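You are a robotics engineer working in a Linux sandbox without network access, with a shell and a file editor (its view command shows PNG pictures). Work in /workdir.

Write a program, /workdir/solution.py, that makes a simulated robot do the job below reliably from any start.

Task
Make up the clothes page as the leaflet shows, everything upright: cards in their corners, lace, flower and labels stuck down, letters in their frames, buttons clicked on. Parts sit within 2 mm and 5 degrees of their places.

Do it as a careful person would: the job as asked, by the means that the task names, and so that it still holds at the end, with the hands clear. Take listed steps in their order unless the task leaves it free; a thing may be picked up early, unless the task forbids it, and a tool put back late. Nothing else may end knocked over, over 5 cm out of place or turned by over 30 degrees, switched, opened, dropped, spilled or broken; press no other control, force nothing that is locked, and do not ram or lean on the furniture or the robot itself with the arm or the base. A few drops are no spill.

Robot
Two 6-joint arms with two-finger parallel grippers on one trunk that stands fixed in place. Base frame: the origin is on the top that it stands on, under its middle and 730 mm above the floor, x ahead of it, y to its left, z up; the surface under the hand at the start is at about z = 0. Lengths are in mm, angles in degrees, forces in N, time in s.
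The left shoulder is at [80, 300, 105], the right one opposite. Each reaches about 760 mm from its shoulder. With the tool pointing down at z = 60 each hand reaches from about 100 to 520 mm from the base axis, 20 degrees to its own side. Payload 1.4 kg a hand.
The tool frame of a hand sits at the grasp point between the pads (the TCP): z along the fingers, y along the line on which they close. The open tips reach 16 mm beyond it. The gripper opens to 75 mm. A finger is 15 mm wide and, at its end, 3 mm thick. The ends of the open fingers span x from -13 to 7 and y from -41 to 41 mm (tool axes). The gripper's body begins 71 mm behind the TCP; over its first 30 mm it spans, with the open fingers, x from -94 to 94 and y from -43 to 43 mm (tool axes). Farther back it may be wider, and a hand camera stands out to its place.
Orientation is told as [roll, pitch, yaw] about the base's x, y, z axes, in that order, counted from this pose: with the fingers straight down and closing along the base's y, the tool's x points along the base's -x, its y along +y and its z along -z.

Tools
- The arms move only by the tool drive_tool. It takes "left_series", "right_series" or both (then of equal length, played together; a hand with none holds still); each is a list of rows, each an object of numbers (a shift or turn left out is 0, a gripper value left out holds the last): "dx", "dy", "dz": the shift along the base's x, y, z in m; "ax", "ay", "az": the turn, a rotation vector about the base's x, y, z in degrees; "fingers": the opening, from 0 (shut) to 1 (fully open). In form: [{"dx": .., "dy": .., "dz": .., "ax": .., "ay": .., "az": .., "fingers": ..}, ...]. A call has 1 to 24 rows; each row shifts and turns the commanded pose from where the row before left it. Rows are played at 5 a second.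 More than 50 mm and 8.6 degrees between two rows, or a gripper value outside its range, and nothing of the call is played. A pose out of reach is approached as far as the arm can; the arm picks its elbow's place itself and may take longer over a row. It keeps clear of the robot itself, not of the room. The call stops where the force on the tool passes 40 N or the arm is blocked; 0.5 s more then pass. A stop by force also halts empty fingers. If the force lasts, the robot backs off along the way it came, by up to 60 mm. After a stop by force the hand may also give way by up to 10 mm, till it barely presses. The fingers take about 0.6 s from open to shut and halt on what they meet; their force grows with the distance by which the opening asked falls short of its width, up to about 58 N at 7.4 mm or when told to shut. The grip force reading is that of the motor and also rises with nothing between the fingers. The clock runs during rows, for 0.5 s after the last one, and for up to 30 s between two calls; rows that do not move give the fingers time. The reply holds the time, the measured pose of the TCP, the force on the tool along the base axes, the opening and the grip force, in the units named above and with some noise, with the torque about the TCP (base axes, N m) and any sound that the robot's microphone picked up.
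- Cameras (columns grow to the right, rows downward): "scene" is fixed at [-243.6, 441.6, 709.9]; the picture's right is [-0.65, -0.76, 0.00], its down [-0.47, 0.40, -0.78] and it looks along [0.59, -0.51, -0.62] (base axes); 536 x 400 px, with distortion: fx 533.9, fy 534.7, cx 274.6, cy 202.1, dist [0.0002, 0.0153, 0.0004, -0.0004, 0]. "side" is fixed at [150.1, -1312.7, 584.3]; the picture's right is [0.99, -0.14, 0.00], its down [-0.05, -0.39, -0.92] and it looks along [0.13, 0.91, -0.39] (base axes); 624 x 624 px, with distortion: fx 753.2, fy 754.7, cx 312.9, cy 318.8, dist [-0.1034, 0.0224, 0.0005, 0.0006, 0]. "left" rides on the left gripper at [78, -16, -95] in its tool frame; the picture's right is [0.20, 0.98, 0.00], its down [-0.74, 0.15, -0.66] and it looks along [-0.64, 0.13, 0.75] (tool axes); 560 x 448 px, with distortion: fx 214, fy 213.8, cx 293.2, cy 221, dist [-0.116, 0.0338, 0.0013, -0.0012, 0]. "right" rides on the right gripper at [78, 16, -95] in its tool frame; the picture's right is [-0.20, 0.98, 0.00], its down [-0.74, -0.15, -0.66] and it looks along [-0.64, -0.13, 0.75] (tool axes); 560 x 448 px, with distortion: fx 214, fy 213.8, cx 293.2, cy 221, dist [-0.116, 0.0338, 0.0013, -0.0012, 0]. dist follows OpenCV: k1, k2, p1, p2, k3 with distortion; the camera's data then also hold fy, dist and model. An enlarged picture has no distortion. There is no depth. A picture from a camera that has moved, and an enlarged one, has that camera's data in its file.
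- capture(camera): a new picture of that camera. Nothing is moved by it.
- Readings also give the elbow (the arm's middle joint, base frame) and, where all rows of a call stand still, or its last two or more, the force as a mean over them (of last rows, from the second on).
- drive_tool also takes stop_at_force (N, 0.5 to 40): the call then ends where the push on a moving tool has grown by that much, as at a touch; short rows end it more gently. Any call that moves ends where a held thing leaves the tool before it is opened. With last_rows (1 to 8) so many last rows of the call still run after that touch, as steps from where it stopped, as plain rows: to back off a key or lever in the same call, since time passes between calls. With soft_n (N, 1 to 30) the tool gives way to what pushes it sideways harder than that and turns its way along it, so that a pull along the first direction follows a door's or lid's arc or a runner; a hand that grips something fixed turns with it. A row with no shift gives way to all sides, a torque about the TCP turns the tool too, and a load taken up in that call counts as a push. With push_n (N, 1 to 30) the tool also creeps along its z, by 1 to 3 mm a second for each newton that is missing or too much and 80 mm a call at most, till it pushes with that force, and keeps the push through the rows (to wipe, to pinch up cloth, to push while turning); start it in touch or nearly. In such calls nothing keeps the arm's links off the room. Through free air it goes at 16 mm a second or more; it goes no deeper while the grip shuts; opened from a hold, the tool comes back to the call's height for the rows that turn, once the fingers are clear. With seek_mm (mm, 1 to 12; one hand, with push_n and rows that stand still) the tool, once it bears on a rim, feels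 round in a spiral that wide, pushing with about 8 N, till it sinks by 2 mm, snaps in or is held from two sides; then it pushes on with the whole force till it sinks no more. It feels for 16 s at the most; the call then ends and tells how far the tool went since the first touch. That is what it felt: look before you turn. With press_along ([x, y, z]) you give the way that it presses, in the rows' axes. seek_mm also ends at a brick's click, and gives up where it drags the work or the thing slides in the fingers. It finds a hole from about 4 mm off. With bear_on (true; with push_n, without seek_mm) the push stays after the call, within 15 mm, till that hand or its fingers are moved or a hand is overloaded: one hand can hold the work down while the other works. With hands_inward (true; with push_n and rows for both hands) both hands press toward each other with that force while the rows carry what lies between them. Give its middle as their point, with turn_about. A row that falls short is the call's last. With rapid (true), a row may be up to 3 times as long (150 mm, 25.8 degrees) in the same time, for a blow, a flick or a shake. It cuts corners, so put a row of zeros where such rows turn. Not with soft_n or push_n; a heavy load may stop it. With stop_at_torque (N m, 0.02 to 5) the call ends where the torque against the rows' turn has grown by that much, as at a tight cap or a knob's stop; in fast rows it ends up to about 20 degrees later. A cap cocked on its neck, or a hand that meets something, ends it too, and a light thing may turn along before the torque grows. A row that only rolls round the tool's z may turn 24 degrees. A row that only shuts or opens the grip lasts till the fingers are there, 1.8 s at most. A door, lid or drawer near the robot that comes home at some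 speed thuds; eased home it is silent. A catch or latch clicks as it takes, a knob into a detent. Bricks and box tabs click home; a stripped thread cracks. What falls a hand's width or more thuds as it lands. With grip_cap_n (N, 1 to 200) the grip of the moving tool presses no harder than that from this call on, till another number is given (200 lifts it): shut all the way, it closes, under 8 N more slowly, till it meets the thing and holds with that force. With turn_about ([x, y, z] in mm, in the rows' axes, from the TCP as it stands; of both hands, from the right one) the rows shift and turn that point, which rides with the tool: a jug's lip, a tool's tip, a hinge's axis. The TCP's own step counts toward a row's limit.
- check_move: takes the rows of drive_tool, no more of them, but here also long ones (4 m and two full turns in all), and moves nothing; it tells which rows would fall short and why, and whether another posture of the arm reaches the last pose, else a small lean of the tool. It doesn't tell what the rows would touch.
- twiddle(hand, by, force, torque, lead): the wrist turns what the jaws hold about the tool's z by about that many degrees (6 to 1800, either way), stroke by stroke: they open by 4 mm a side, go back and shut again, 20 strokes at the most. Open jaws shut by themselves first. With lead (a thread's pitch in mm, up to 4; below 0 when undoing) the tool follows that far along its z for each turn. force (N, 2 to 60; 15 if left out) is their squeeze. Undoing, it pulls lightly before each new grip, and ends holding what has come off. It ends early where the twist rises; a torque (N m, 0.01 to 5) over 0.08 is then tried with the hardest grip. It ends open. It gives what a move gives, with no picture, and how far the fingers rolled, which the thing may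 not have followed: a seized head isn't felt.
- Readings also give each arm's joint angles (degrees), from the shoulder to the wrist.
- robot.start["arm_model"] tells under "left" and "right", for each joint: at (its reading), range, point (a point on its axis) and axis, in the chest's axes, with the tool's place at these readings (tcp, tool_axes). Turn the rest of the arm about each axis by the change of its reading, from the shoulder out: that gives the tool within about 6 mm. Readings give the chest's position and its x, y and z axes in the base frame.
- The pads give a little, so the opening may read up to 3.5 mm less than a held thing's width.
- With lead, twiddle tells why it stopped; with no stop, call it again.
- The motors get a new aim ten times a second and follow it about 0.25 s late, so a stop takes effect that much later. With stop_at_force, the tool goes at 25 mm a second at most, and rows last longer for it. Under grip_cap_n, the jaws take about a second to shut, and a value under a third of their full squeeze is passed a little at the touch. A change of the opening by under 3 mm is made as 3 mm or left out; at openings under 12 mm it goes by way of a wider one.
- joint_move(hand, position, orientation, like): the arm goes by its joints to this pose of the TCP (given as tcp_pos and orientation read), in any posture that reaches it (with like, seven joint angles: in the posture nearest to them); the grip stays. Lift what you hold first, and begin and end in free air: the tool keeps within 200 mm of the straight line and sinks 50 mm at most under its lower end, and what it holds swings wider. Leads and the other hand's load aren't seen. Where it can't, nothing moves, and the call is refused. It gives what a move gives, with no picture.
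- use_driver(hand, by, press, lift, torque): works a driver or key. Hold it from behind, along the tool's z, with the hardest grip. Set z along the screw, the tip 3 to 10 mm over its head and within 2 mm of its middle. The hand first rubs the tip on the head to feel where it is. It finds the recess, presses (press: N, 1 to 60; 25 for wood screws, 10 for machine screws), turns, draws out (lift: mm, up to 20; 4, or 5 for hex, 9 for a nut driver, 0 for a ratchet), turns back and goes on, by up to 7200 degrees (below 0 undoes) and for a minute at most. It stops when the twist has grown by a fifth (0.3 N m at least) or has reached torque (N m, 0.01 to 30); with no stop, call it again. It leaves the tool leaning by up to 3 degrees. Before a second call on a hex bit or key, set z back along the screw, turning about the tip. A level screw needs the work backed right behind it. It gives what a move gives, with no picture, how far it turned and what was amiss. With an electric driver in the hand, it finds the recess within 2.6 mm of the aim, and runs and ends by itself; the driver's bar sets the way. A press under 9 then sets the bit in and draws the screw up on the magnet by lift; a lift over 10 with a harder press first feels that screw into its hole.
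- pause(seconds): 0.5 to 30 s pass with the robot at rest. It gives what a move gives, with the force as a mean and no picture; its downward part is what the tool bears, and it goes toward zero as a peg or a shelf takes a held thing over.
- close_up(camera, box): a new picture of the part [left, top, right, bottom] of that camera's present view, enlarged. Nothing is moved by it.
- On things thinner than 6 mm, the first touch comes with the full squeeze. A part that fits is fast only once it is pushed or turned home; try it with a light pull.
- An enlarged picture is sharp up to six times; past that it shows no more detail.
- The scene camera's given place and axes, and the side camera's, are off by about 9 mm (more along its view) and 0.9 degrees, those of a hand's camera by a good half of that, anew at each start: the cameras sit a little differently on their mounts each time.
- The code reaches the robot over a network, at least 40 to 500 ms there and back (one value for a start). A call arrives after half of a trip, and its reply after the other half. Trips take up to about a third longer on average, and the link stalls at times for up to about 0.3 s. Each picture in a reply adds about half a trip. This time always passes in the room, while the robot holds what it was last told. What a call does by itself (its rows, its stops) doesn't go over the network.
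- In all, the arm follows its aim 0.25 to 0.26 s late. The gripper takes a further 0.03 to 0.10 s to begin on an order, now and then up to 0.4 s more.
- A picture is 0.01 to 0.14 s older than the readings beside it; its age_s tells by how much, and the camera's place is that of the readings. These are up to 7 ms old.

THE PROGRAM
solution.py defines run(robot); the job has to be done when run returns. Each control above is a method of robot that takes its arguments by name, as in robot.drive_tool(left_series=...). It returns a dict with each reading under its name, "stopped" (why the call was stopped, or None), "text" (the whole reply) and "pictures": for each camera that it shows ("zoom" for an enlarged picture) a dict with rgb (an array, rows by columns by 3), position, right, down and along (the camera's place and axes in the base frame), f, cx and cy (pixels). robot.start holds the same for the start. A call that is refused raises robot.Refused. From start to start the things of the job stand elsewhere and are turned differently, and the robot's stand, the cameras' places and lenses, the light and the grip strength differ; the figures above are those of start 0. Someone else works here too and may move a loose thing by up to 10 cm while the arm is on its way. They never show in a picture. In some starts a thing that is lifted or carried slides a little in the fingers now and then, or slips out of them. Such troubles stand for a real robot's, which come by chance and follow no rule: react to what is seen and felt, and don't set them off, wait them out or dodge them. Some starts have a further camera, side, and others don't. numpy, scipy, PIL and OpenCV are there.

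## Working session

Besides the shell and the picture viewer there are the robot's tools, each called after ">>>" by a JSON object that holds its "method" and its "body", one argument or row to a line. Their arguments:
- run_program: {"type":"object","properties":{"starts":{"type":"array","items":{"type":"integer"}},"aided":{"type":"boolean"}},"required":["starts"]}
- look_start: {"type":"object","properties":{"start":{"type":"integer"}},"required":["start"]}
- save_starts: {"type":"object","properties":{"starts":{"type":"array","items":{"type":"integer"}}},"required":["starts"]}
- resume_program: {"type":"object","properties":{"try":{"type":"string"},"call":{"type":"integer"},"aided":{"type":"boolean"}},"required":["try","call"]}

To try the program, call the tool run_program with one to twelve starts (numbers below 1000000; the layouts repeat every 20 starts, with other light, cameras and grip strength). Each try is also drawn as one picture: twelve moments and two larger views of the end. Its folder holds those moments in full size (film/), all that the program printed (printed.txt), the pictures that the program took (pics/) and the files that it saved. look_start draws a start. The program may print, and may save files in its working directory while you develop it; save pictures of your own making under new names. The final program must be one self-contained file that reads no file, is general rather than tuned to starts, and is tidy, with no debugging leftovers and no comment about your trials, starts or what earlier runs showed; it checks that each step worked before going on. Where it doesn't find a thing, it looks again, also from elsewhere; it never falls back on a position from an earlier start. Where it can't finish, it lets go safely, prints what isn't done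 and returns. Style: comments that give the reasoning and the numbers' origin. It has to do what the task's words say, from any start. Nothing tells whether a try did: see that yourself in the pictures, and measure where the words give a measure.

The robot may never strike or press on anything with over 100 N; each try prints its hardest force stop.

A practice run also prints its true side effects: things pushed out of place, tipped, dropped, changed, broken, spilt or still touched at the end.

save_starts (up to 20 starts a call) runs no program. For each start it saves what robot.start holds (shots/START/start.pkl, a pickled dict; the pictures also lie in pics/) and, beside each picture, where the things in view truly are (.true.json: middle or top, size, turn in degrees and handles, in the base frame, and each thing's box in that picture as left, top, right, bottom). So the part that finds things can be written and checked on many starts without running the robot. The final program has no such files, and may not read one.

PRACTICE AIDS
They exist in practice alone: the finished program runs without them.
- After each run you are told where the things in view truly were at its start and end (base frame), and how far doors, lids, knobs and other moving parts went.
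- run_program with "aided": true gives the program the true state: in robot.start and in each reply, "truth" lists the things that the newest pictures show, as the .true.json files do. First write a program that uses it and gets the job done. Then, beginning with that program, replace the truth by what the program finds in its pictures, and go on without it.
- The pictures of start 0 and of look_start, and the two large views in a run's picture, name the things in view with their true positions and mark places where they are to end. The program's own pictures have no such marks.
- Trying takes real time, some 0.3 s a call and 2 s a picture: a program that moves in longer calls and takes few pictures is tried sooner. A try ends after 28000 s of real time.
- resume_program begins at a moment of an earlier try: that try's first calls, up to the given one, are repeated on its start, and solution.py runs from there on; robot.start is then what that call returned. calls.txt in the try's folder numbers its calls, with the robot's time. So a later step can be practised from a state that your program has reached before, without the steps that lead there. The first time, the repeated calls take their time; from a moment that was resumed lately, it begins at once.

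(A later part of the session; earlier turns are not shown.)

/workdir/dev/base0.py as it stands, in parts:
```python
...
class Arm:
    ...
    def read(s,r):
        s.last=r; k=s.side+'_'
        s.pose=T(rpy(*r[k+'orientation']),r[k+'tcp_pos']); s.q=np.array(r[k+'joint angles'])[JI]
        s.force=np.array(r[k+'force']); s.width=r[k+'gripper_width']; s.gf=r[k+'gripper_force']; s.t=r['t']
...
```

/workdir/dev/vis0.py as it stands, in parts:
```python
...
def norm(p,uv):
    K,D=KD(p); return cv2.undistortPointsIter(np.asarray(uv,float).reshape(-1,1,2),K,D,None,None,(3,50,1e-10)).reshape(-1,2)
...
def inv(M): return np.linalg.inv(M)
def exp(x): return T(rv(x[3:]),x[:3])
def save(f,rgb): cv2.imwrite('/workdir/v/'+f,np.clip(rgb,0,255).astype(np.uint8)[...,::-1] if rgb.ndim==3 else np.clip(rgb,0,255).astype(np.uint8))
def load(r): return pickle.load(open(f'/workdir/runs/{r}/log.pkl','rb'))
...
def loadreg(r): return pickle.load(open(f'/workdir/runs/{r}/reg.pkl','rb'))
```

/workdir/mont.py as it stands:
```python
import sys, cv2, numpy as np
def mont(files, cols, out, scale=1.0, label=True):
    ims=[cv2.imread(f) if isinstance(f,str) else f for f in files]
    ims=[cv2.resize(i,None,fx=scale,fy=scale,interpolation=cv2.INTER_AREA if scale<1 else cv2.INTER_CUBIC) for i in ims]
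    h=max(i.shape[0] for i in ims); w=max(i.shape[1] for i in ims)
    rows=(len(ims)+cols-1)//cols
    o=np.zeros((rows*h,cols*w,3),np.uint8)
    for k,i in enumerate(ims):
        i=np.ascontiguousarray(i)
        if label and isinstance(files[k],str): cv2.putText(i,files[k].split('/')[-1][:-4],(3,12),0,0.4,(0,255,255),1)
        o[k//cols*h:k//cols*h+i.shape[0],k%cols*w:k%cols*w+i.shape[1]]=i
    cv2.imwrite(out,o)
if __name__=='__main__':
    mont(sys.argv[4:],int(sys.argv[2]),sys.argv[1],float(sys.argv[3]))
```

View /workdir/v/a.png

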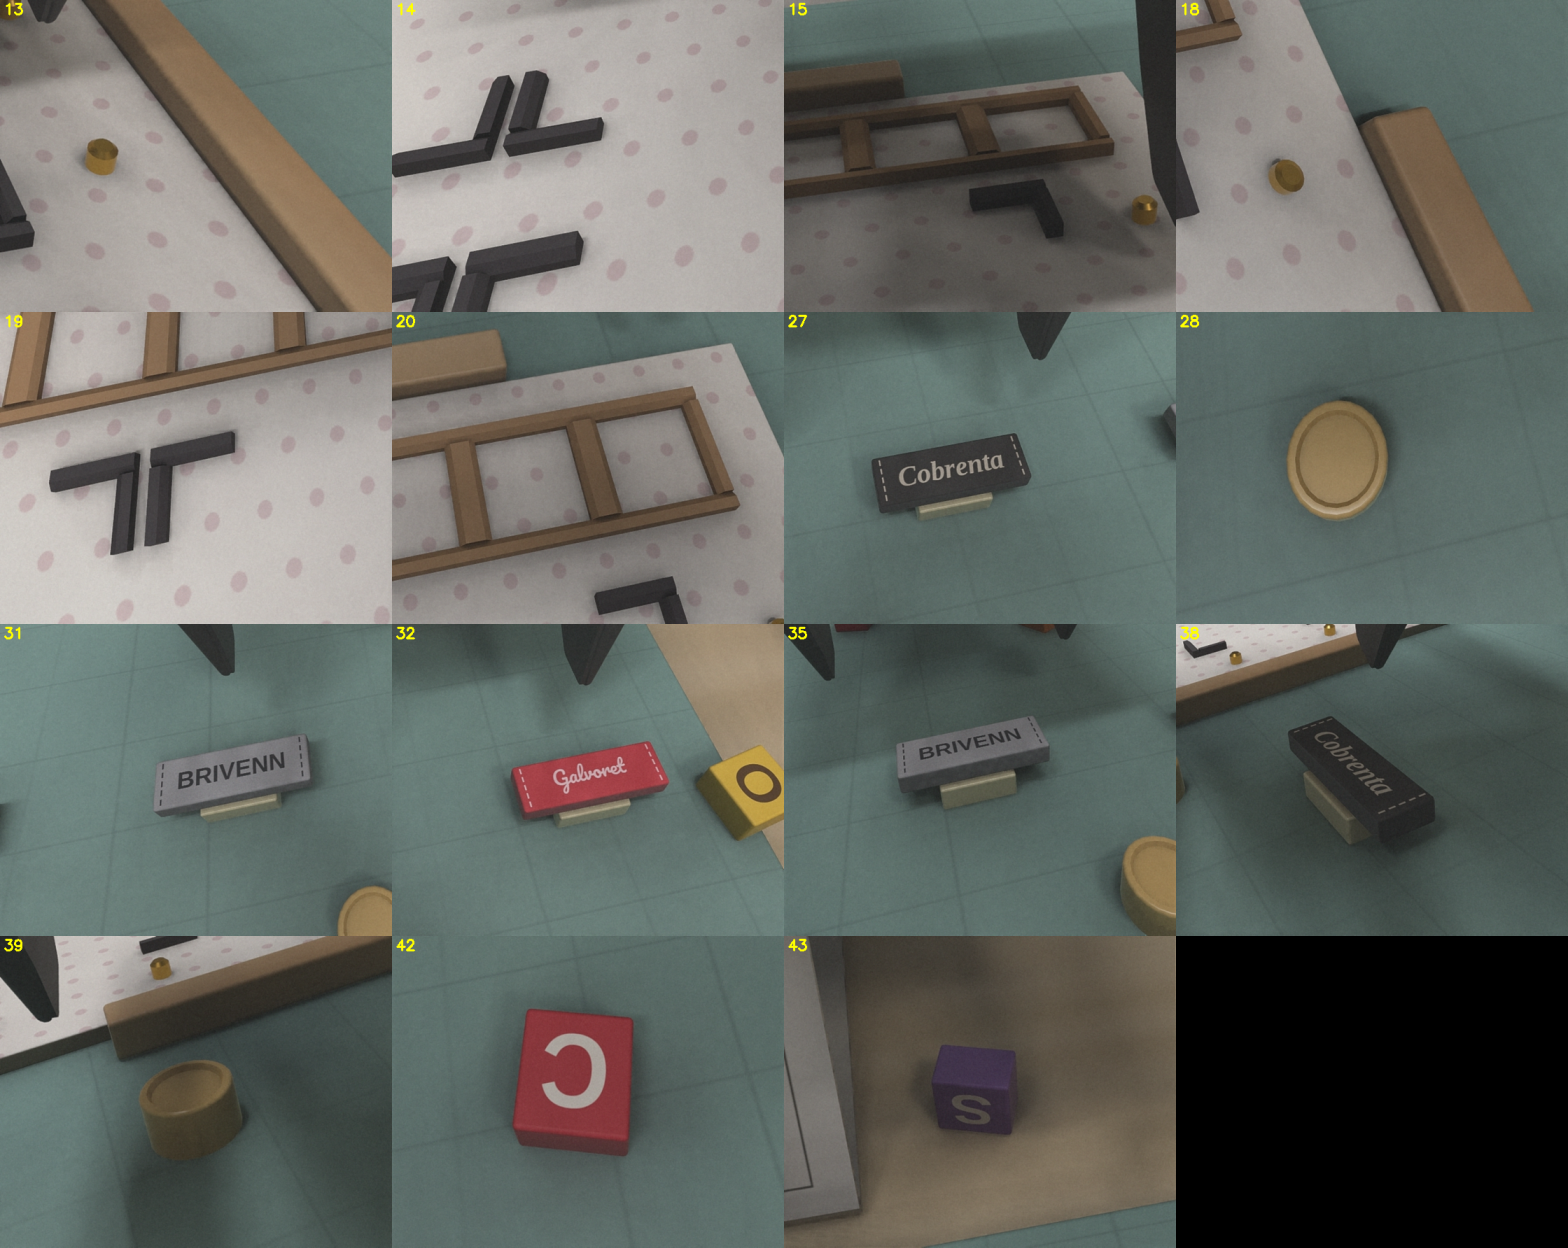

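View /workdir/v/b.png

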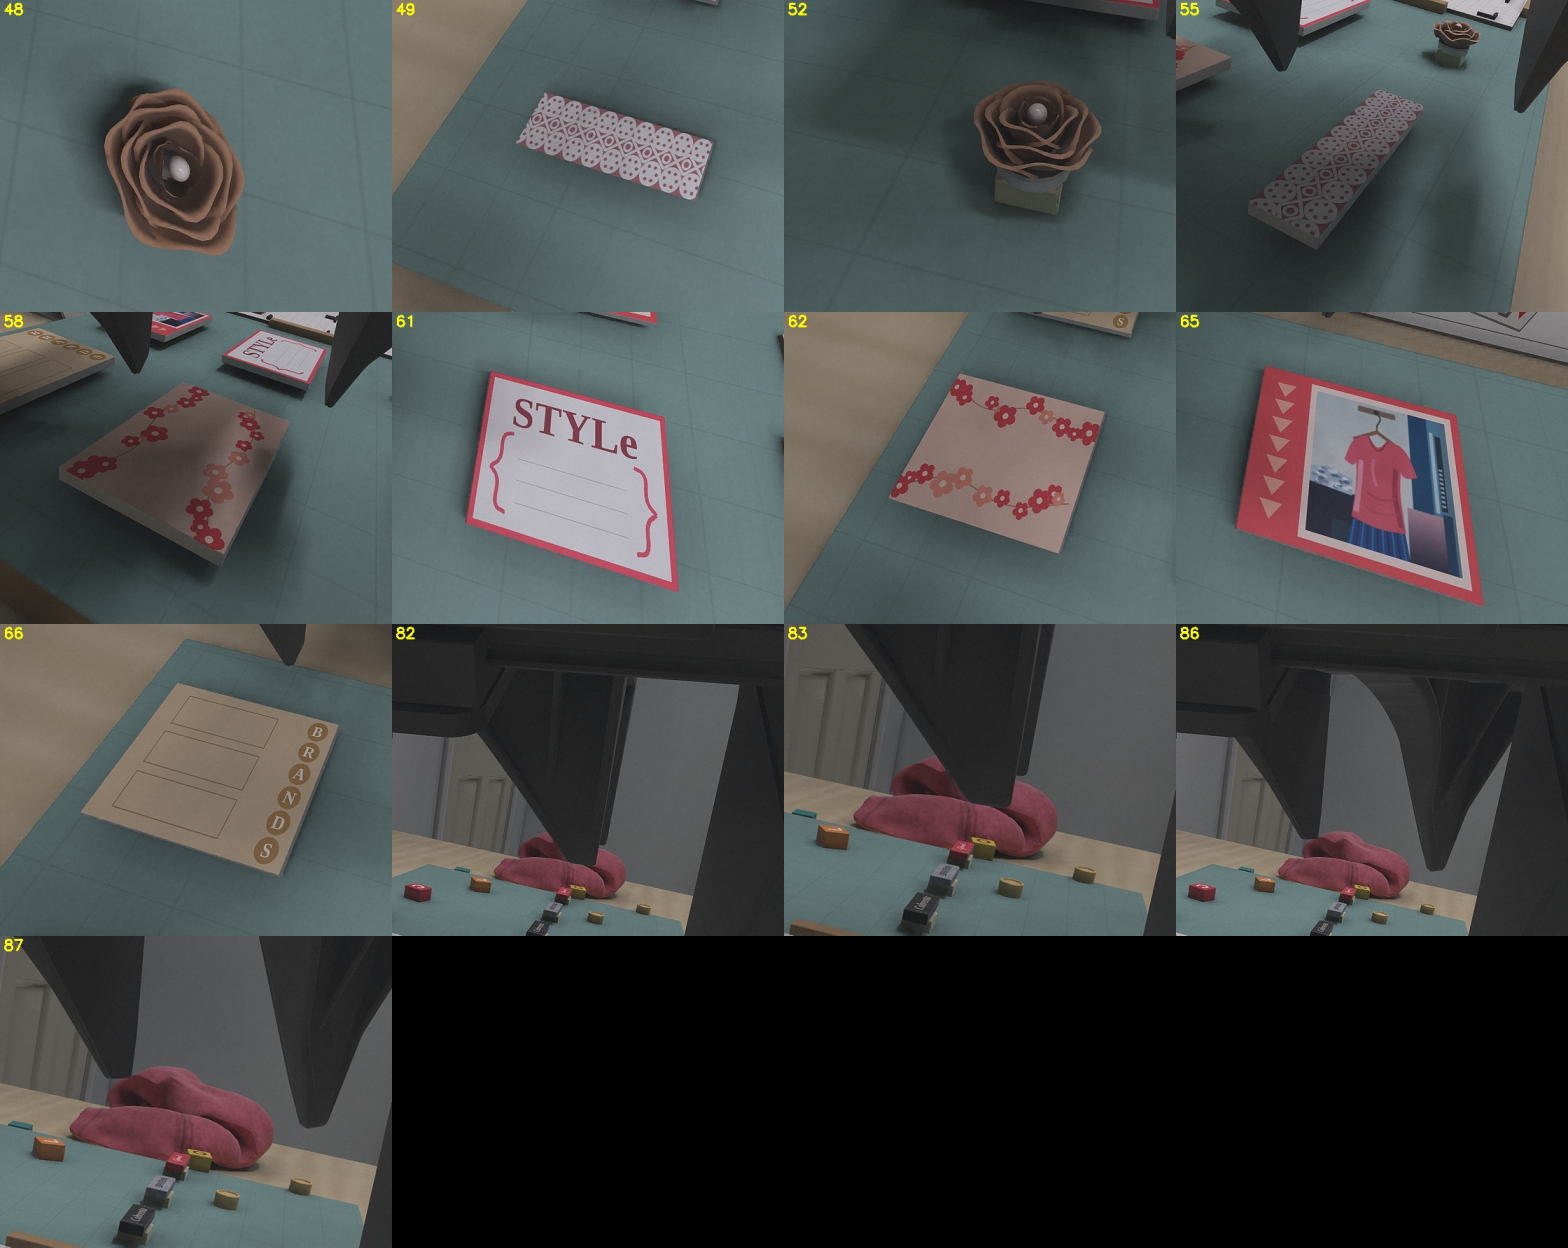

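```bash
cd /workdir; mkdir -p src
cat > src/10_geometry.py <<'EOF'


# ---------------------------------------------------------------------------------------------
# Rigid motions
# ---------------------------------------------------------------------------------------------

def rot(*vector):
    """Rotation matrix of a rotation vector in degrees."""
    return cv2.Rodrigues(np.radians(np.array(vector, float).ravel()))[0]


def turn_of(matrix):
    """Rotation vector, in degrees, of a rotation matrix or pose."""
    return np.degrees(Rotation.from_matrix(matrix[..., :3, :3]).as_rotvec())


def pose(place=(0, 0, 0), axes=None):
    out = np.eye(4)
    out[:3, 3] = place
    if axes is not None:
        out[:3, :3] = axes
    return out


def inverse(frame):
    return pose(-frame[:3, 3] @ frame[:3, :3], frame[:3, :3].T)


def apply(frame, points):
    return np.asarray(points, float) @ frame[:3, :3].T + frame[:3, 3]


def moved(frame, step):
    """The frame shifted by step[:3] and turned about its own origin by step[3:] (outer axes)."""
    axes = rot(step[3:]) @ frame[:3, :3] if len(step) > 3 else frame[:3, :3]
    return pose(frame[:3, 3] + np.asarray(step[:3]), axes)


def raised(frame, height):
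    return moved(frame, (0, 0, height))


def gap(frame, goal):
    """The step for which moved(frame, step) is the goal."""
    return np.r_[goal[:3, 3] - frame[:3, 3], turn_of(goal[:3, :3] @ frame[:3, :3].T)]


def cross_matrix(v):
    return np.array([[0, -v[2], v[1]], [v[2], 0, -v[0]], [-v[1], v[0], 0.0]])


def robust_fit(residuals, start, stiffness, scale, rounds=6):
    """Gauss-Newton fit of a pose. Residuals beyond `scale` fade out (Cauchy weights), and
    `stiffness`, an inverse covariance, ties the pose to `start`."""
    step = np.zeros(6)
    for _ in range(rounds):
        now = residuals(moved(start, step))
        slopes = np.array([residuals(moved(start, step + d)) - now for d in 0.01 * np.eye(6)]) / 0.01
        weighted = slopes / (scale ** 2 + now ** 2)
        change = np.linalg.solve(weighted @ slopes.T + stiffness, -weighted @ now - stiffness @ step)
        step += change
        if np.abs(change).max() < 0.01:
            break
    return moved(start, step)
EOF
cat > src/30_model.py <<'EOF'


# ---------------------------------------------------------------------------------------------
# Where the hand truly is
# ---------------------------------------------------------------------------------------------

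class ArmModel:
    """Maps motor angles to the true pose of the hand camera in the page frame.

    The readings are off by degrees, so the arm's stand, the joints' zeros, the wrist's sag and
    the camera's mount are fitted to the poses that the page's dots give."""

    # How far the 6 stand, 6 zero, 2 sag and 6 mount figures may be off (mm, degrees).
    DOUBT = np.array([150, 60, 15, 1, 1, 5] + [3] * 6 + [0.3] * 2 + [5] * 3 + [0.6] * 3, float)
    # Play between motor and link, which no reading shows (degrees).
    PLAY = np.array([0.13, 0.04, 0.04, 0.06, 0.12, 0.08])

    def __init__(self, start, side):
        told = start["arm_model"][side]
        chest = pose(start["chest position"], np.array(start["chest axes"]).T)
        self.at = np.array(told["at"])[JOINTS]
        self.low, self.high = np.array(told["range"])[JOINTS].T
        self.points = apply(chest, np.array(told["point"])[JOINTS])
        axes = np.array(told["axis"])[JOINTS] @ chest[:3, :3].T
        self.axes = axes / norm(axes, axis=1)[:, None]
        self.tool = chest @ pose(told["tcp"], rot(turn_of(np.array(told["tool_axes"]).T)))
        self.mount = inverse(read_pose(start, side)) @ camera_pose(start["pictures"][side])
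        self.fingertips = inverse(self.mount) @ pose((0, 0, TIP_BEYOND_TCP))
        self.errors = np.zeros(len(self.DOUBT))
        self.doubt = np.diag(self.DOUBT ** 2)
        self.sightings = []

    def chain(self, angles):
        """Tool pose, and a point on and the direction of each joint axis, in the base frame."""
        axes, shift, points, directions = np.eye(3), np.zeros(3), [], []
        for point, axis, angle in zip(self.points, self.axes, angles - self.at):
            points.append(axes @ point + shift)
            directions.append(axes @ axis)
            axes = axes @ cv2.Rodrigues(axis * (angle * DEGREE))[0]
            shift = points[-1] - axes @ point
        return pose(shift, axes) @ self.tool, np.array(points), np.array(directions)

    @staticmethod
    def jacobian(place, points, directions):
        """Step of a frame at `place` per degree of each joint."""
        arm = place - points
        sweep = (directions[:, [1, 2, 0]] * arm[:, [2, 0, 1]]
                 - directions[:, [2, 0, 1]] * arm[:, [1, 2, 0]])
        return np.vstack([sweep.T * DEGREE, directions.T])

    def told(self, angles):
        """The TCP as the robot itself reckons it, and its Jacobian."""
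        tool, points, directions = self.chain(angles)
        return tool, self.jacobian(tool[:3, 3], points, directions)

    def camera(self, angles):
        """True camera pose, and its slopes by the fitted figures."""
        _, points, directions = self.chain(angles)
        # The hand's weight hangs about 1.6 times as far out from the wrist as the roll joint.
        levers = self.jacobian(points[3] + 1.6 * (points[5] - points[3]), points, directions)[2, 3:5]
        true = angles + self.errors[6:12]
        true[3:5] += self.errors[12:14] * levers
        tool, points, directions = self.chain(true)
        stand = self.stand()
        camera = stand @ tool @ self.mount @ moved(np.eye(4), self.errors[14:])
        joints = self.jacobian(camera[:3, 3], apply(stand, points), directions @ stand[:3, :3].T)
        by_stand = np.eye(6)
        by_stand[:3, 3:] = -cross_matrix(camera[:3, 3] - stand[:3, 3]) * DEGREE
        by_mount = np.kron(np.eye(2), camera[:3, :3])
        return camera, np.hstack([by_stand, joints, joints[:, 3:5] * levers, by_mount])

    def stand(self):
        return moved(BASE_GUESS, self.errors[:6])

    def hand(self, angles):
        """True hand frame (tool axes, origin between the fingertips), and its Jacobian."""
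        camera, slopes = self.camera(angles)
        hand = camera @ self.fingertips
        joints = slopes[:, 6:12].copy()
        joints[:3] -= cross_matrix(hand[:3, 3] - camera[:3, 3]) @ joints[3:] * DEGREE
        return hand, joints

    def scatter(self, slopes):
        """Covariance of one camera pose: the joints' play, and what the model leaves out."""
        play = slopes[:, 6:12] * self.PLAY
        return play @ play.T + np.diag([0.25] * 3 + [0.05] * 3) ** 2

    def learn(self, angles, camera):
        """Adds one true camera pose and refits the errors to all of them."""
        self.sightings.append((angles, camera))
        for _ in range(3 if len(self.sightings) < 6 else 1):
            firmness, pull = np.diag(self.DOUBT ** -2), -self.errors / self.DOUBT ** 2
            for seen_at, seen in self.sightings:
                guess, slopes = self.camera(seen_at)
                miss, weight = gap(guess, seen), np.linalg.inv(self.scatter(slopes))
                if len(self.sightings) > 6:
                    weight = weight / max(1, miss @ weight @ miss / 20)
                firmness += slopes.T @ weight @ slopes
                pull += slopes.T @ weight @ miss
            self.doubt = np.linalg.inv(firmness)
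            self.errors = self.errors + self.doubt @ pull

    @staticmethod
    def solve(forward, goal, angles):
        """Damped Newton inverse of `forward`; None if the goal is beyond the arm's length."""
        weights = np.array([1, 1, 1, 3.5, 3.5, 3.5])
        for _ in range(25):
            now, slopes = forward(angles)
            miss, slopes = gap(now, goal) * weights, slopes * weights[:, None]
            if norm(miss) < 0.01:
                return angles
            change = slopes.T @ np.linalg.solve(slopes @ slopes.T + 0.002 * np.eye(6), miss)
            angles = angles + change * min(1, 30 / np.abs(change).max())
        return None

    def postures(self, hands):
        """Motor angles for many true hand poses at once, in closed form; NaN beyond reach.

        Shoulder, elbow and wrist pitch turn in one upright plane, and the last two axes meet
        in a point of that plane."""
        shoulder_at = np.array([0, 0, 90, 90, 90, 0.0])
        tool, points, directions = self.chain(shoulder_at)
        wrist = np.r_[points[5, :2], points[4, 2]]
        hand_in_tool = self.mount @ moved(np.eye(4), self.errors[14:]) @ self.fingertips
        tools = inverse(self.stand()) @ np.reshape(hands, (-1, 4, 4)) @ inverse(hand_in_tool)
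        centre = tools[:, :3, :3] @ apply(inverse(tool), wrist) + tools[:, :3, 3] - points[0]
        swing = np.arctan2(centre[:, 1], centre[:, 0])
        in_plane = Rotation.from_rotvec(-swing[:, None] * UP).as_matrix() @ tools[:, :3, :3]
        pitch, lean, roll = Rotation.from_matrix(in_plane @ tool[:3, :3].T).as_euler("YXZ").T

        # In the plane, a link is a complex number (up + i * out) that a joint turns.
        upper, fore, last, first = ((b - a) @ (1j, 0, 1) for a, b in (
            points[1:3], points[2:4], (points[3], wrist), points[0:2]))
        span = centre[:, 2] + 1j * norm(centre[:, :2], axis=1) - first - last * np.exp(1j * pitch)
        cosine = (abs(span) ** 2 - abs(upper) ** 2 - abs(fore) ** 2) / (2 * abs(upper * fore))
        elbow = np.arccos(np.where(abs(cosine) < 1, cosine, np.nan)) - np.angle(fore / upper)
        shoulder = np.angle(span / (upper + fore * np.exp(1j * elbow)))
        turns = np.degrees(np.c_[swing, shoulder, elbow, pitch - shoulder - elbow, lean, roll])
        senses = np.sign(directions[range(6), [2, 1, 1, 1, 0, 2]])
        return shoulder_at + turns * senses - self.errors[6:12]

    def spare(self, hands):
        """Degrees left to the nearest joint limit; the stretched elbow counts as one."""
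        angles = self.postures(hands)
        low = np.maximum(self.low, [-110, -88, STRAIGHT_ELBOW, -88, 2, -118])
        return np.nan_to_num(np.minimum(angles - low, self.high - angles).min(axis=1), nan=-90)
EOF
cat > src/20_view.py <<'EOF'


# ---------------------------------------------------------------------------------------------
# Pictures
# ---------------------------------------------------------------------------------------------

def read_pose(reply, side):
    turn = Rotation.from_euler("xyz", reply[side + "_orientation"], degrees=True)
    return pose(reply[side + "_tcp_pos"], turn.as_matrix() @ np.diag([-1.0, 1, -1]))


def camera_pose(picture):
    axes = np.c_[picture["right"], picture["down"], picture["along"]]
    return pose(picture["position"], rot(turn_of(axes)))


def blur(image, sigma):
    return cv2.GaussianBlur(image, (0, 0), sigma)


def disc(radius):
    return cv2.getStructuringElement(cv2.MORPH_ELLIPSE, (2 * int(round(radius)) + 1,) * 2)


def sheet(low, high, pitch, height=0.0):
    """A level grid of points, indexed [y, x]."""
    x, y = np.meshgrid(*(np.arange(a, b + pitch / 2, pitch) for a, b in zip(low, high)))
    return np.dstack([x, y, np.full(x.shape, height)])


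class View:
    """A picture with its lens and its camera's pose in the page frame."""

    def __init__(self, picture, camera):
        self.rgb = np.ascontiguousarray(picture["rgb"])
        self.size = np.array(self.rgb.shape[1::-1])
        self.focal = np.array([picture["f"], picture.get("fy", picture["f"])], float)
        # The robot counts from the first pixel's corner, OpenCV from its middle.
        self.centre = np.array([picture["cx"], picture["cy"]]) - 0.5
        self.distortion = np.array(picture.get("dist", np.zeros(5)), float)
        self.camera = camera
        self.clear = np.ones(self.rgb.shape[:2], np.uint8)
        self.white = np.ones(3, np.float32)

    def project(self, points, camera=None):
        camera = self.camera if camera is None else camera
        local = (np.asarray(points, float) - camera[:3, 3]) @ camera[:3, :3]
        flat = np.clip(local[..., :2] / np.maximum(local[..., 2:], 1), -8, 8)
        if self.distortion.any():
            k1, k2, p1, p2, k3 = self.distortion
            x, y = flat[..., 0], flat[..., 1]
            r2 = x * x + y * y
            gain = 1 + r2 * (k1 + r2 * (k2 + r2 * k3))
            flat = np.stack([x * gain + 2 * p1 * x * y + p2 * (r2 + 2 * x * x),
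                             y * gain + p1 * (r2 + 2 * y * y) + 2 * p2 * x * y], -1)
        return np.clip(flat * self.focal + self.centre, -9999, 9999)

    def rays(self, pixels):
        """Directions in the page frame in which these pixels look."""
        flat = (np.asarray(pixels, float).reshape(-1, 1, 2) - self.centre) / self.focal
        flat = cv2.undistortPointsIter(flat, np.eye(3), self.distortion, None, None, (3, 40, 1e-9))
        return np.c_[flat[:, 0], np.ones(len(flat))] @ self.camera[:3, :3].T

    def on_level(self, pixels, height):
        rays = self.rays(pixels)
        return self.camera[:3, 3] + rays * (height - self.camera[2, 3]) / np.minimum(rays[:, 2:], -0.01)

    @staticmethod
    def at(image, pixels):
        grid = np.float32(pixels).reshape(-1, pixels.shape[-2], 2)
        values = cv2.remap(image, grid, None, cv2.INTER_LINEAR)
        return values.reshape(pixels.shape[:-1] + image.shape[2:])

    def colours(self, pixels):
        """Log colours against the page's white, in which a shadow only adds a constant; and
        whether each pixel shows the room rather than the gripper."""
        values = np.log((self.at(self.rgb, pixels).astype(np.float32) + BLACK) / self.white)
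        return values, self.at(self.clear, pixels) > 0

    def sample(self, points):
        return self.colours(self.project(points))


# ---------------------------------------------------------------------------------------------
# The page's polka dots tell where a camera is
# ---------------------------------------------------------------------------------------------

def find_dots(view, reach):
    """Pixels of all that looks like a dot within `reach` of the page's supposed middle."""
    pitch = 0.4
    grid = sheet((-reach, -reach), (reach, reach), pitch)
    colours, seen = view.sample(grid)
    # Pink ink takes away green and blue, by about a fifth; anything darker is an edge.
    ink = 0.6 * colours[..., 1] + 0.4 * colours[..., 2]
    score = blur(ink, 1.5 / pitch) - blur(ink, 0.7 / pitch)
    smooth, around = blur(ink, 0.5 / pitch), disc(3 / pitch)
    good = ((cv2.dilate(smooth, around) - cv2.erode(smooth, around) < 0.36)
            & (cv2.erode(np.uint8(seen), around, borderValue=0) > 0)
            & (score > 0.025) & (score == cv2.dilate(score, around)))
    y, x = np.nonzero(good)
    points = grid[y, x]
    for axis, (dy, dx) in enumerate(((0, 1), (1, 0))):
        before, here, after = score[y - dy, x - dx], score[y, x], score[y + dy, x + dx]
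        points[:, axis] += pitch * (before - after) / (2 * (before - 2 * here + after) - 1e-9)
    return view.project(points)


def fit_dots(view, pixels, stiffness):
    """Corrects a camera pose that is within 4 mm or so; gives the number of dots that agree."""
    if len(pixels) < FEWEST_DOTS:
        return 0
    guess = view.camera
    seen = view.on_level(pixels, 0)
    offsets = DOTS[DOT_TREE.query(seen)[1]] - seen
    votes = (norm(offsets[:, None] - offsets, axis=2) < 0.7).sum(axis=1)
    view.camera = moved(guess, offsets[votes.argmax()])
    for limit in (1.5, 0.7):
        distance, nearest = DOT_TREE.query(view.on_level(pixels, 0))
        dots, spots = DOTS[nearest[distance < limit]], pixels[distance < limit]
        view.camera = robust_fit(lambda camera: (view.project(dots, camera) - spots).ravel(),
                                 guess, stiffness, 0.3, rounds=10)
    agreeing = int((DOT_TREE.query(view.on_level(pixels, 0))[0] < 0.25).sum())
    if agreeing < FEWEST_DOTS:
        view.camera = guess
        return 0
    return agreeing


def find_page(view):
    """Finds the camera's pose from a guess that may be off by 10 degrees and 150 mm."""
    pixels = find_dots(view, 240)
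    if len(pixels) < 60:
        return False
    # The steps between neighbouring dots fix the camera's turn and height.
    steps = DOT_PITCH * np.array([(1, 0), (-1, 0), (0.5, 1), (-0.5, 1), (0.5, -1), (-0.5, -1)])
    for limit in (3, 2, 1):
        seen = view.on_level(pixels, 0)[:, :2]
        pairs = cKDTree(seen).query_pairs(1.4 * DOT_PITCH, output_type="ndarray")
        miss = norm((seen[pairs[:, 1]] - seen[pairs[:, 0]])[:, None] - steps, axis=2)
        close = miss.min(axis=1, initial=9) < limit
        if close.sum() < 60:
            return False
        pairs, wanted = pairs[close], steps[miss.argmin(axis=1)[close]]

        def residuals(camera):
            view.camera = camera
            spots = view.on_level(pixels, 0)[:, :2]
            return (spots[pairs[:, 1]] - spots[pairs[:, 0]] - wanted).ravel()
        view.camera = robust_fit(residuals, view.camera, 1e-3 * np.eye(6), 0.3)

    # The dark corners and frames tell which dot is which.
    drawing = np.zeros((211, 211), np.float32)
    for low, high in RIMS:
        cv2.rectangle(drawing, np.int32(np.round(low) + 105), np.int32(np.round(high) + 105), -1, -1)
    colours, seen = view.sample(sheet((-270, -210), (270, 210), 1, RIM_HEIGHT / 2))
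    edges = np.clip(blur(colours[..., 1], 1.2) - blur(colours[..., 1], 4), -0.4, 0.4)
    edges *= cv2.erode(np.uint8(seen), disc(7))
    match = cv2.matchTemplate(edges, blur(drawing, 1.2) - blur(drawing, 4), cv2.TM_CCORR)
    x, y = cv2.minMaxLoc(match)[3]
    view.camera = moved(view.camera, (165 - x, 105 - y, 0))
    lattice = pixels[np.unique(pairs)]
    return fit_dots(view, lattice, 1e-3 * np.eye(6)) > 0.7 * len(lattice)
EOF
cat > src/00_head.py <<'EOF'
"""Makes up the clothes page."""
import itertools

import cv2
import numpy as np
from numpy.linalg import norm
from scipy.spatial import cKDTree
from scipy.spatial.transform import Rotation

cv2.setNumThreads(1)
DEGREE = np.pi / 180
UP = np.array([0.0, 0, 1])
EOF
cat > src/15_kit.py <<'EOF'

JOINTS = [0, 1, 3, 4, 5, 6]
TIP_BEYOND_TCP = 16
STRAIGHT_ELBOW = 30
BASE_GUESS = pose((-45, -330, -22), rot(0, 0, 90))
BLACK = 5
DOT_PITCH = 9.0
DOTS = np.array([(x, 99 - DOT_PITCH * row, 0) for row in range(23)
                 for x in np.arange(-92.5 - 4.5 * (row % 2), 99, DOT_PITCH)])
DOT_TREE = cKDTree(DOTS)
FEWEST_DOTS = 8
RIM_HEIGHT = 3
RIMS = []
for cx in (-56.5,29.5):
    for cy in (26.5,-53.5):
        for sx in(-1,1):
            for sy in(-1,1):
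                RIMS.append((cx+sx*40,cy+sy*24.5,1.5,7)); RIMS.append((cx+sx*34.5,cy+sy*30.5,7,1.5))
RIMS+=[(0,80+11,87.5,1.5),(0,80-11,87.5,1.5)]+[(-62.5+25*i,80,2.6,11) for i in range(6)]+[(-86,80,1.5,11),(86,80,1.5,11)]
RIMS=[(np.array([x-a,y-b]),np.array([x+a,y+b])) for x,y,a,b in RIMS]
EOF
cat > dev/lib.py <<'EOF'
import os
os.environ['OMP_NUM_THREADS']=os.environ['OPENBLAS_NUM_THREADS']='1'
import sys, glob, pickle, time, json; sys.path[:0]=['/workdir/dev','/workdir']
for f in sorted(glob.glob('/workdir/src/*.py')): exec(compile(open(f).read(),f,'exec'))
from mont import mont
from vis0 import grid as gridlab, save, load
np.set_printoptions(precision=2, suppress=True, linewidth=170)
def start(i): return pickle.load(open(f'/workdir/shots/{i}/start.pkl','rb'))
def orth(v,F,x0,x1,y0,y1,res,step=None,lab=1,gain=1):
    o=cv2.remap(v.rgb,np.float32(v.project(apply(F,sheet((x0,y0),(x1,y1),res)[::-1]))),None,cv2.INTER_CUBIC)
    o=np.clip(o*float(gain),0,255).astype(np.uint8)
    return gridlab(o,x0,y1,res,step,lab) if step else o
def M(ims,cols,out='a.png',scale=1.0): mont([np.ascontiguousarray(i[...,::-1]) for i in ims],cols,'/workdir/v/'+out,scale)
EOF
cat > /tmp/c.py <<'EOF'
exec(open('/workdir/dev/lib.py').read())
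for run,st in (('004_start3',3),('004_start0',0)):
    log=load(run); S=start(st); models={}
    for side in ('right','left'):
        m=models[side]=ArmModel(S,side); t=time.time(); res=[]
        for e in log:
            if e.get('tag')!='page' or e['side']!=side or e['box'] is None: continue
            q=m.solve(m.told,camera_pose(e['pic'])@inverse(m.mount),e['q']); c,sl=m.camera(q); v=View(e['pic'],c)
            if len(m.sightings)<4: ok=find_page(v)
            else: ok=True
            n=fit_dots(v,find_dots(v,104),1e-3*np.eye(6)) if ok else 0
            res.append(np.r_[n,gap(c,v.camera)])
            if n>50: m.learn(q,v.camera)
        res=np.array(res); print(run,side,time.time()-t,res[:,0].min(),res[0],'\n',res[10:].std(0),'\n',m.errors)
        h=m.hand(q)[0]; print(m.postures(h)-q)
pickle.dump({s:m.errors for s,m in models.items()},open('/tmp/err0.pkl','wb'))
EOF
python3 /tmp/c.py
```

```text
004_start3 right 2.8720386028289795 219.0 [275.    85.14  -1.15  -0.37  -0.69  -3.13   0.87] 
 [24.96  0.53  0.73  0.41  0.07  0.08  0.14] 
 [74.39  5.03 -4.4   0.59 -0.35 -0.01 -0.03  0.18  0.27  2.33 -0.04 -0.96 -0.25 -0.4  -1.    0.67 -2.22 -0.06  0.2   0.16]
[[ 0.   -0.    0.01  0.08  0.07  0.  ]]
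004_start3 left 2.779876947402954 110.0 [287.    64.77  -7.29   7.47  -3.41   0.27  -4.38] 
 [50.48  0.56  0.64  0.31  0.08  0.08  0.14] 
 [71.56  5.54 -5.26  0.89  0.32  0.2  -0.16  0.43  0.33  2.38 -2.58 -4.41 -0.27 -0.37 -4.2   4.16 -4.65  0.24 -0.24  0.2 ]
[[-0.    0.   -0.   -0.02 -0.04 -0.  ]]
004_start0 right 2.876354694366455 174.0 [276.    -8.17  -0.46  -0.75  -3.31  -2.99   0.86] 
 [28.24  0.62  0.58  0.28  0.11  0.09  0.18] 
 [-26.71  11.3   -6.28   0.18  -0.35  -0.31  -0.27  -0.37   0.3    3.9   -1.21  -1.09  -0.31  -0.31  -4.37  -1.8   -2.75   0.11   0.25   0.33]
[[-0.   -0.   -0.    0.31  0.01 -0.  ]]
004_start0 left 2.633558988571167 165.0 [307.   -32.06  11.    -5.71  -5.2    2.4    2.46] 
 [41.18  0.62  0.82  0.35  0.08  0.08  0.16] 
 [-27.92  13.87  -9.94   0.58   1.05   0.67  -0.4    0.34  -0.04   4.22  -2.81   1.62  -0.17  -0.32  -1.03   1.19  -2.64   0.5    0.19   0.13]
[[ 0.   -0.    0.    0.08 -0.01  0.  ]]
```

```bash
cd /workdir; cat >> dev/lib.py <<'EOF'
def views7():
    log=load('007_start0'); S=start(0); E=pickle.load(open('/workdir/dev/err0.pkl','rb')); V={}; models={}
    for s in E: models[s]=ArmModel(S,s); models[s].errors=E[s]
    for k,e in enumerate(log):
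        if e['kind']!='pic': continue
        m=models[e['side']]; q=m.solve(m.told,camera_pose(e['pic'])@inverse(m.mount),e['q']); c,sl=m.camera(q); v=View(e['pic'],c)
        v.n=fit_dots(v,find_dots(v,104),np.linalg.inv(m.scatter(sl))); v.e=e; V[k]=v
        if e['tag']=='n': last=v
        elif not v.n and last.n: v.camera=last.camera
    return V,models
EOF
cp /tmp/err0.pkl dev/; cat > /tmp/v.py <<'EOF'
exec(open('/workdir/dev/lib.py').read())
import warnings; warnings.simplefilter('ignore')
V,models=views7(); print([(k,v.e['tag'],v.n) for k,v in V.items() if v.e['tag']!='n' and (v.n or v.e['tag']=='leaf')])
# footprint = brightest over many views
from vis0 import loadreg
S=[]
for run in ['004_start0','004_start3']:
  log=load(run)
  for e in loadreg(run):
    if not e['zoom']: continue
    v=View(log[e['k']]['pic'],e['C']); c,seen=v.sample(sheet((-115,-115),(115,115),0.2)); g=np.exp(c[...,2]); bg=cv2.morphologyEx(blur(g,2),cv2.MORPH_CLOSE,np.ones((61,61)))
    g=(g/bg).astype(np.float16); g[~seen|(bg<60)]=np.nan; S.append(g)
  del log
S=np.array(S[::2]); S.sort(0); n=(~np.isnan(S)).sum(0); o=np.take_along_axis(S,(n*0.85).astype(int)[None],0)[0].astype(np.float32)
o=np.nan_to_num(o); np.save('/tmp/foot.npy',o)
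def edges(line):
    t=0.62; i=np.nonzero((line[:-1]-t)*(line[1:]-t)<0)[0]; return (i+(t-line[i])/(line[i+1]-line[i]))*0.2-115
ix=lambda a:int(round((a+115)/0.2))
for y in (50,3,-30,-77,77,85): print('y',y,edges(o[ix(y)-4:ix(y)+5].mean(0)))
for x in (-89,-24,-3,62,-75,0,75,86.5): print('x',x,edges(o[:,ix(x)-2:ix(x)+3].mean(1)))
for y in (46.5,6.5,-33.5,-73.5): print('y',y,edges(o[ix(y)-1:ix(y)+2].mean(0))[-4:])
M([orth(V[20],pose((0,0,z)),55,92,65,95,0.08,2.5,2,1.4) for z in (0,2,3)]+[orth(V[14],pose((0,0,z)),-30,7,-20,10,0.08,2.5,2,1.4) for z in (0,2,3)],3)
print(V[20].camera[:3,3],V[14].camera[:3,3])
EOF
python3 /tmp/v.py
```

```text
[(3, 'tips', 133), (5, 'tips', 30), (7, 'tips', 31), (9, 'tips', 29), (13, 'stud', 11), (14, 'br', 23), (15, 'frame', 17), (18, 'stud', 9), (19, 'br', 19), (20, 'frame', 14), (23, 'leaf', 0), (24, 'leaf', 0), (38, 'label', 17), (39, 'button', 11), (70, 'tips', 114), (72, 'tips', 29), (74, 'tips', 24), (76, 'tips', 28)]
y 50 [-98.63 -96.34 -18.12 -15.31 -12.73  -9.86  67.89  70.54]
y 3 [-97.76 -96.83 -18.24 -15.25 -12.82  -9.77  67.87  70.61]
y -30 [-97.8  -97.22 -18.27 -15.31 -12.75  -9.74  67.84  70.57]
y -77 [-98.62 -96.13 -18.27 -15.33 -12.73  -9.78  67.8   70.58]
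y 77 [-87.42 -84.91 -64.83 -64.62 -64.18 -63.68 -63.23 -61.64 -60.9  -60.04   9.98  12.29  13.15  14.47  35.51  37.38  61.07  65.33  85.12  87.34]
y 85 [-87.42 -84.87  10.28  11.31  35.57  37.08  64.95  65.01  84.98  87.38]
x -89 [-86.47 -83.71 -25.17 -22.32  -6.43  -3.56  54.79  58.09]
x -24 [-86.45 -83.66 -25.24 -22.3   -6.43  -3.53  54.94  58.    67.43  69.25  89.8   91.11]
x -3 [-86.48 -83.63 -25.26 -22.26  -6.46  -3.55  55.01  58.2   67.42  69.58  89.62  91.86]
x 62 [-86.45 -83.73 -25.25 -22.33  -6.44  -3.53  55.08  58.01  67.89  69.99  70.01  70.48  71.71  82.36]
x -75 [67.48 70.18 89.74 91.25]
x 0 [-86.46 -83.66 -25.21 -22.3   -6.4   -3.55  55.04  58.09  67.4   69.72  89.64  91.59 103.77 103.85]
x 75 [67.51 70.26 89.75 92.22]
x 86.5 [-76.27 -72.58 -36.33 -32.47   3.79   7.62  43.86  47.6   67.74  92.18]
y 46.5 [67.97 70.57 84.51 87.9 ]
y 6.5 [67.93 70.55 84.5  87.87]
y -33.5 [67.81 70.55 84.43 87.87]
y -73.5 [67.89 70.53 84.49 87.8 ]
[ 31.93  35.21 135.86] [ 35.38 -75.34  93.82]
```

View /workdir/v/a.png

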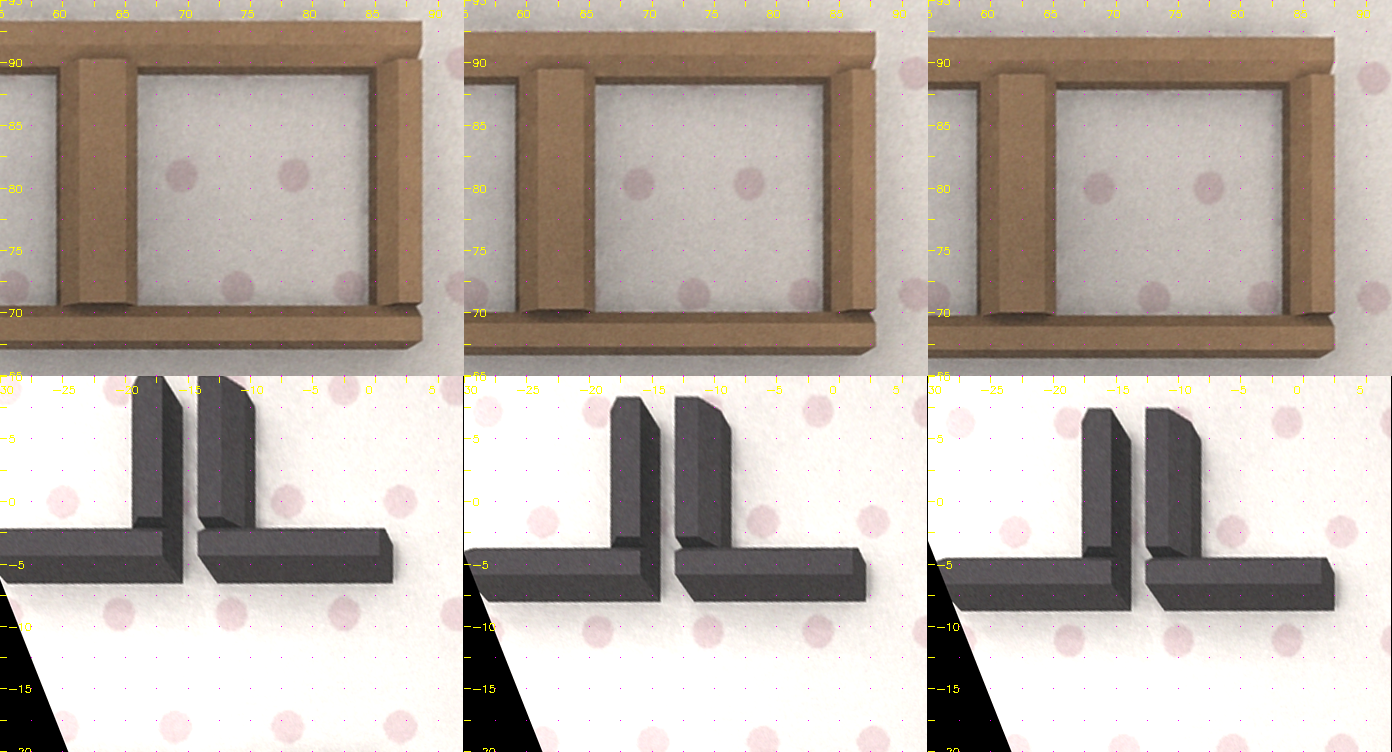

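```bash
cd /workdir; python3 - <<'EOF'
s=open('src/15_kit.py').read()
s=s.replace("DOT_PITCH = 9.0","DOT_PITCH = 8.989").replace("99 - DOT_PITCH","99.16 - DOT_PITCH").replace("-92.5 - 4.5 * (row % 2)","-92.39 - DOT_PITCH / 2 * (row % 2)").replace("(-56.5,29.5)","(-57,29)").replace("(26.5,-53.5)","(26,-54)")
open('src/15_kit.py','w').write(s)
EOF
cat > /tmp/v.py <<'EOF'
exec(open('/workdir/dev/lib.py').read())
V,models=views7()
a=cv2.resize(np.clip(V[24].rgb[::-1,::-1]*2.0,0,255).astype(np.uint8),None,fx=1.6,fy=1.6,interpolation=cv2.INTER_CUBIC)
M([a,orth(V[66],pose((-330,115,9)),-44,44,-35,35,0.11,5,1,1.5)],2)
EOF
python3 /tmp/v.py
```

```text
(no output)
```

View /workdir/v/a.png

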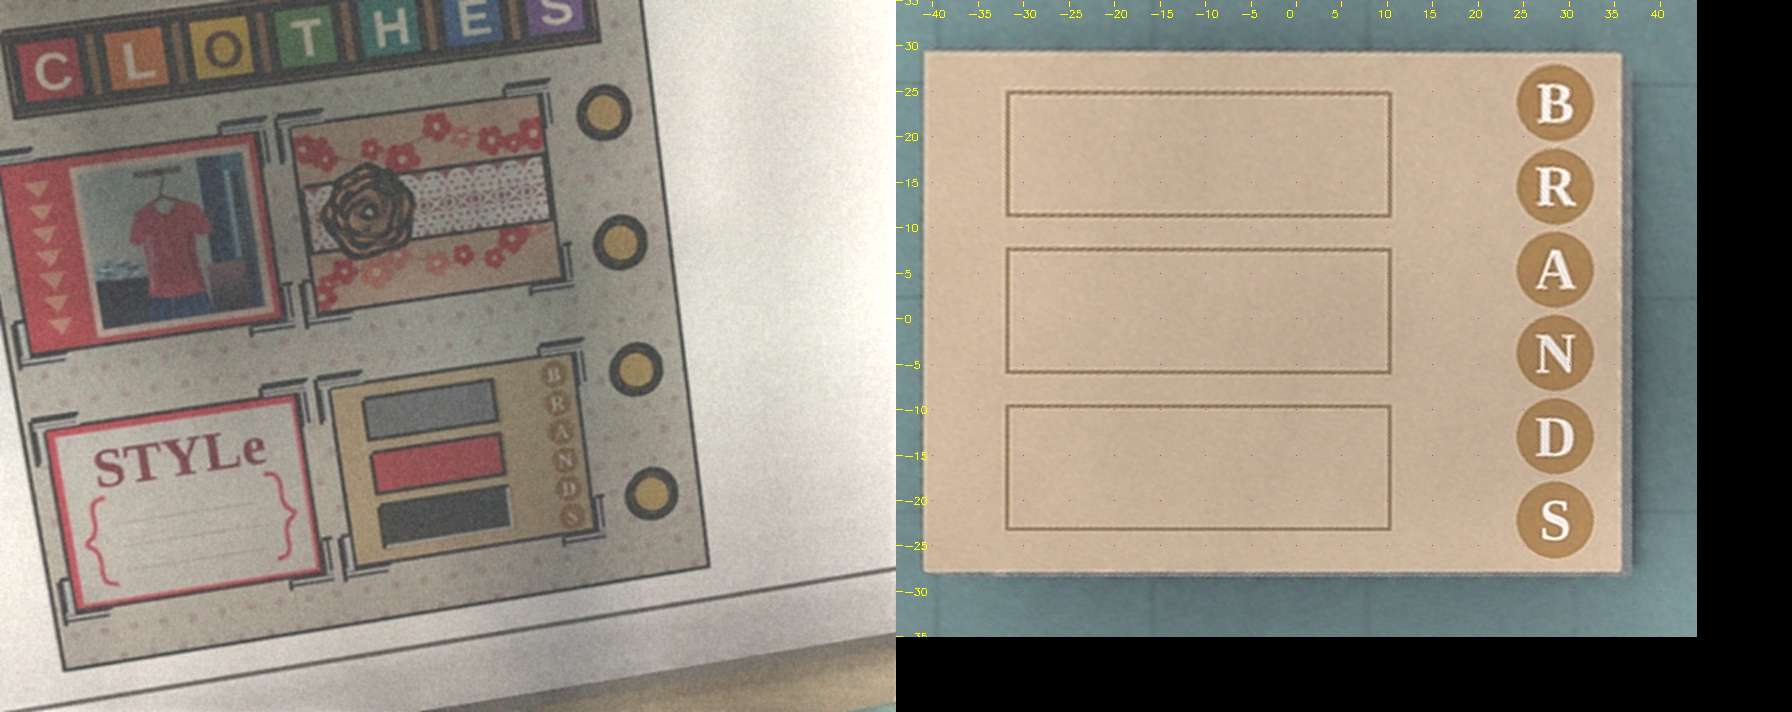

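```bash
cd /workdir; cat > /tmp/v.py <<'EOF'
exec(open('/workdir/dev/lib.py').read())
V,models=views7()
a=cv2.resize(np.clip(V[24].rgb[::-1,::-1]*2.2,0,255).astype(np.uint8),None,fx=1.6,fy=1.6,interpolation=cv2.INTER_CUBIC)
src=np.float32([[604,112],[619.5,242],[635.5,369],[651,493.5],[45,429],[77,610],[298,392],[326,573],[260,130],[29,358],[289,318]])
dst=np.float32([[86,46],[86,6],[86,-34],[86,-74],[-95,-25.5],[-95,-82.5],[-19,-25.5],[-19,-82.5],[-19,54.5],[-95,-2.5],[-19,-2.5]])
H,_=cv2.findHomography(dst,src); print(cv2.perspectiveTransform(dst[None],H)[0]-src)
G=sheet((-30,-90),(100,95),0.2)[::-1,:,:2]
o=cv2.remap(a,np.float32(cv2.perspectiveTransform(np.ascontiguousarray(G),H)),None,cv2.INTER_CUBIC)
M([gridlab(o,-30,95,0.2,5,2),orth(V[48],pose((-195,-80,15)),-20,20,-20,20,0.07,2.5,2,1.6)],2)
EOF
python3 /tmp/v.py | tr '\n' ' '
```

```text
[[ 1.02  1.25]  [ 1.06  0.58]  [ 0.24 -0.15]  [-0.43 -1.31]  [-0.13  1.25]  [ 0.13  2.5 ]  [ 0.14  0.33]  [-0.51 -1.19]  [-1.88 -0.28]  [ 2.53 -3.12]  [-2.16  0.14]] 
```

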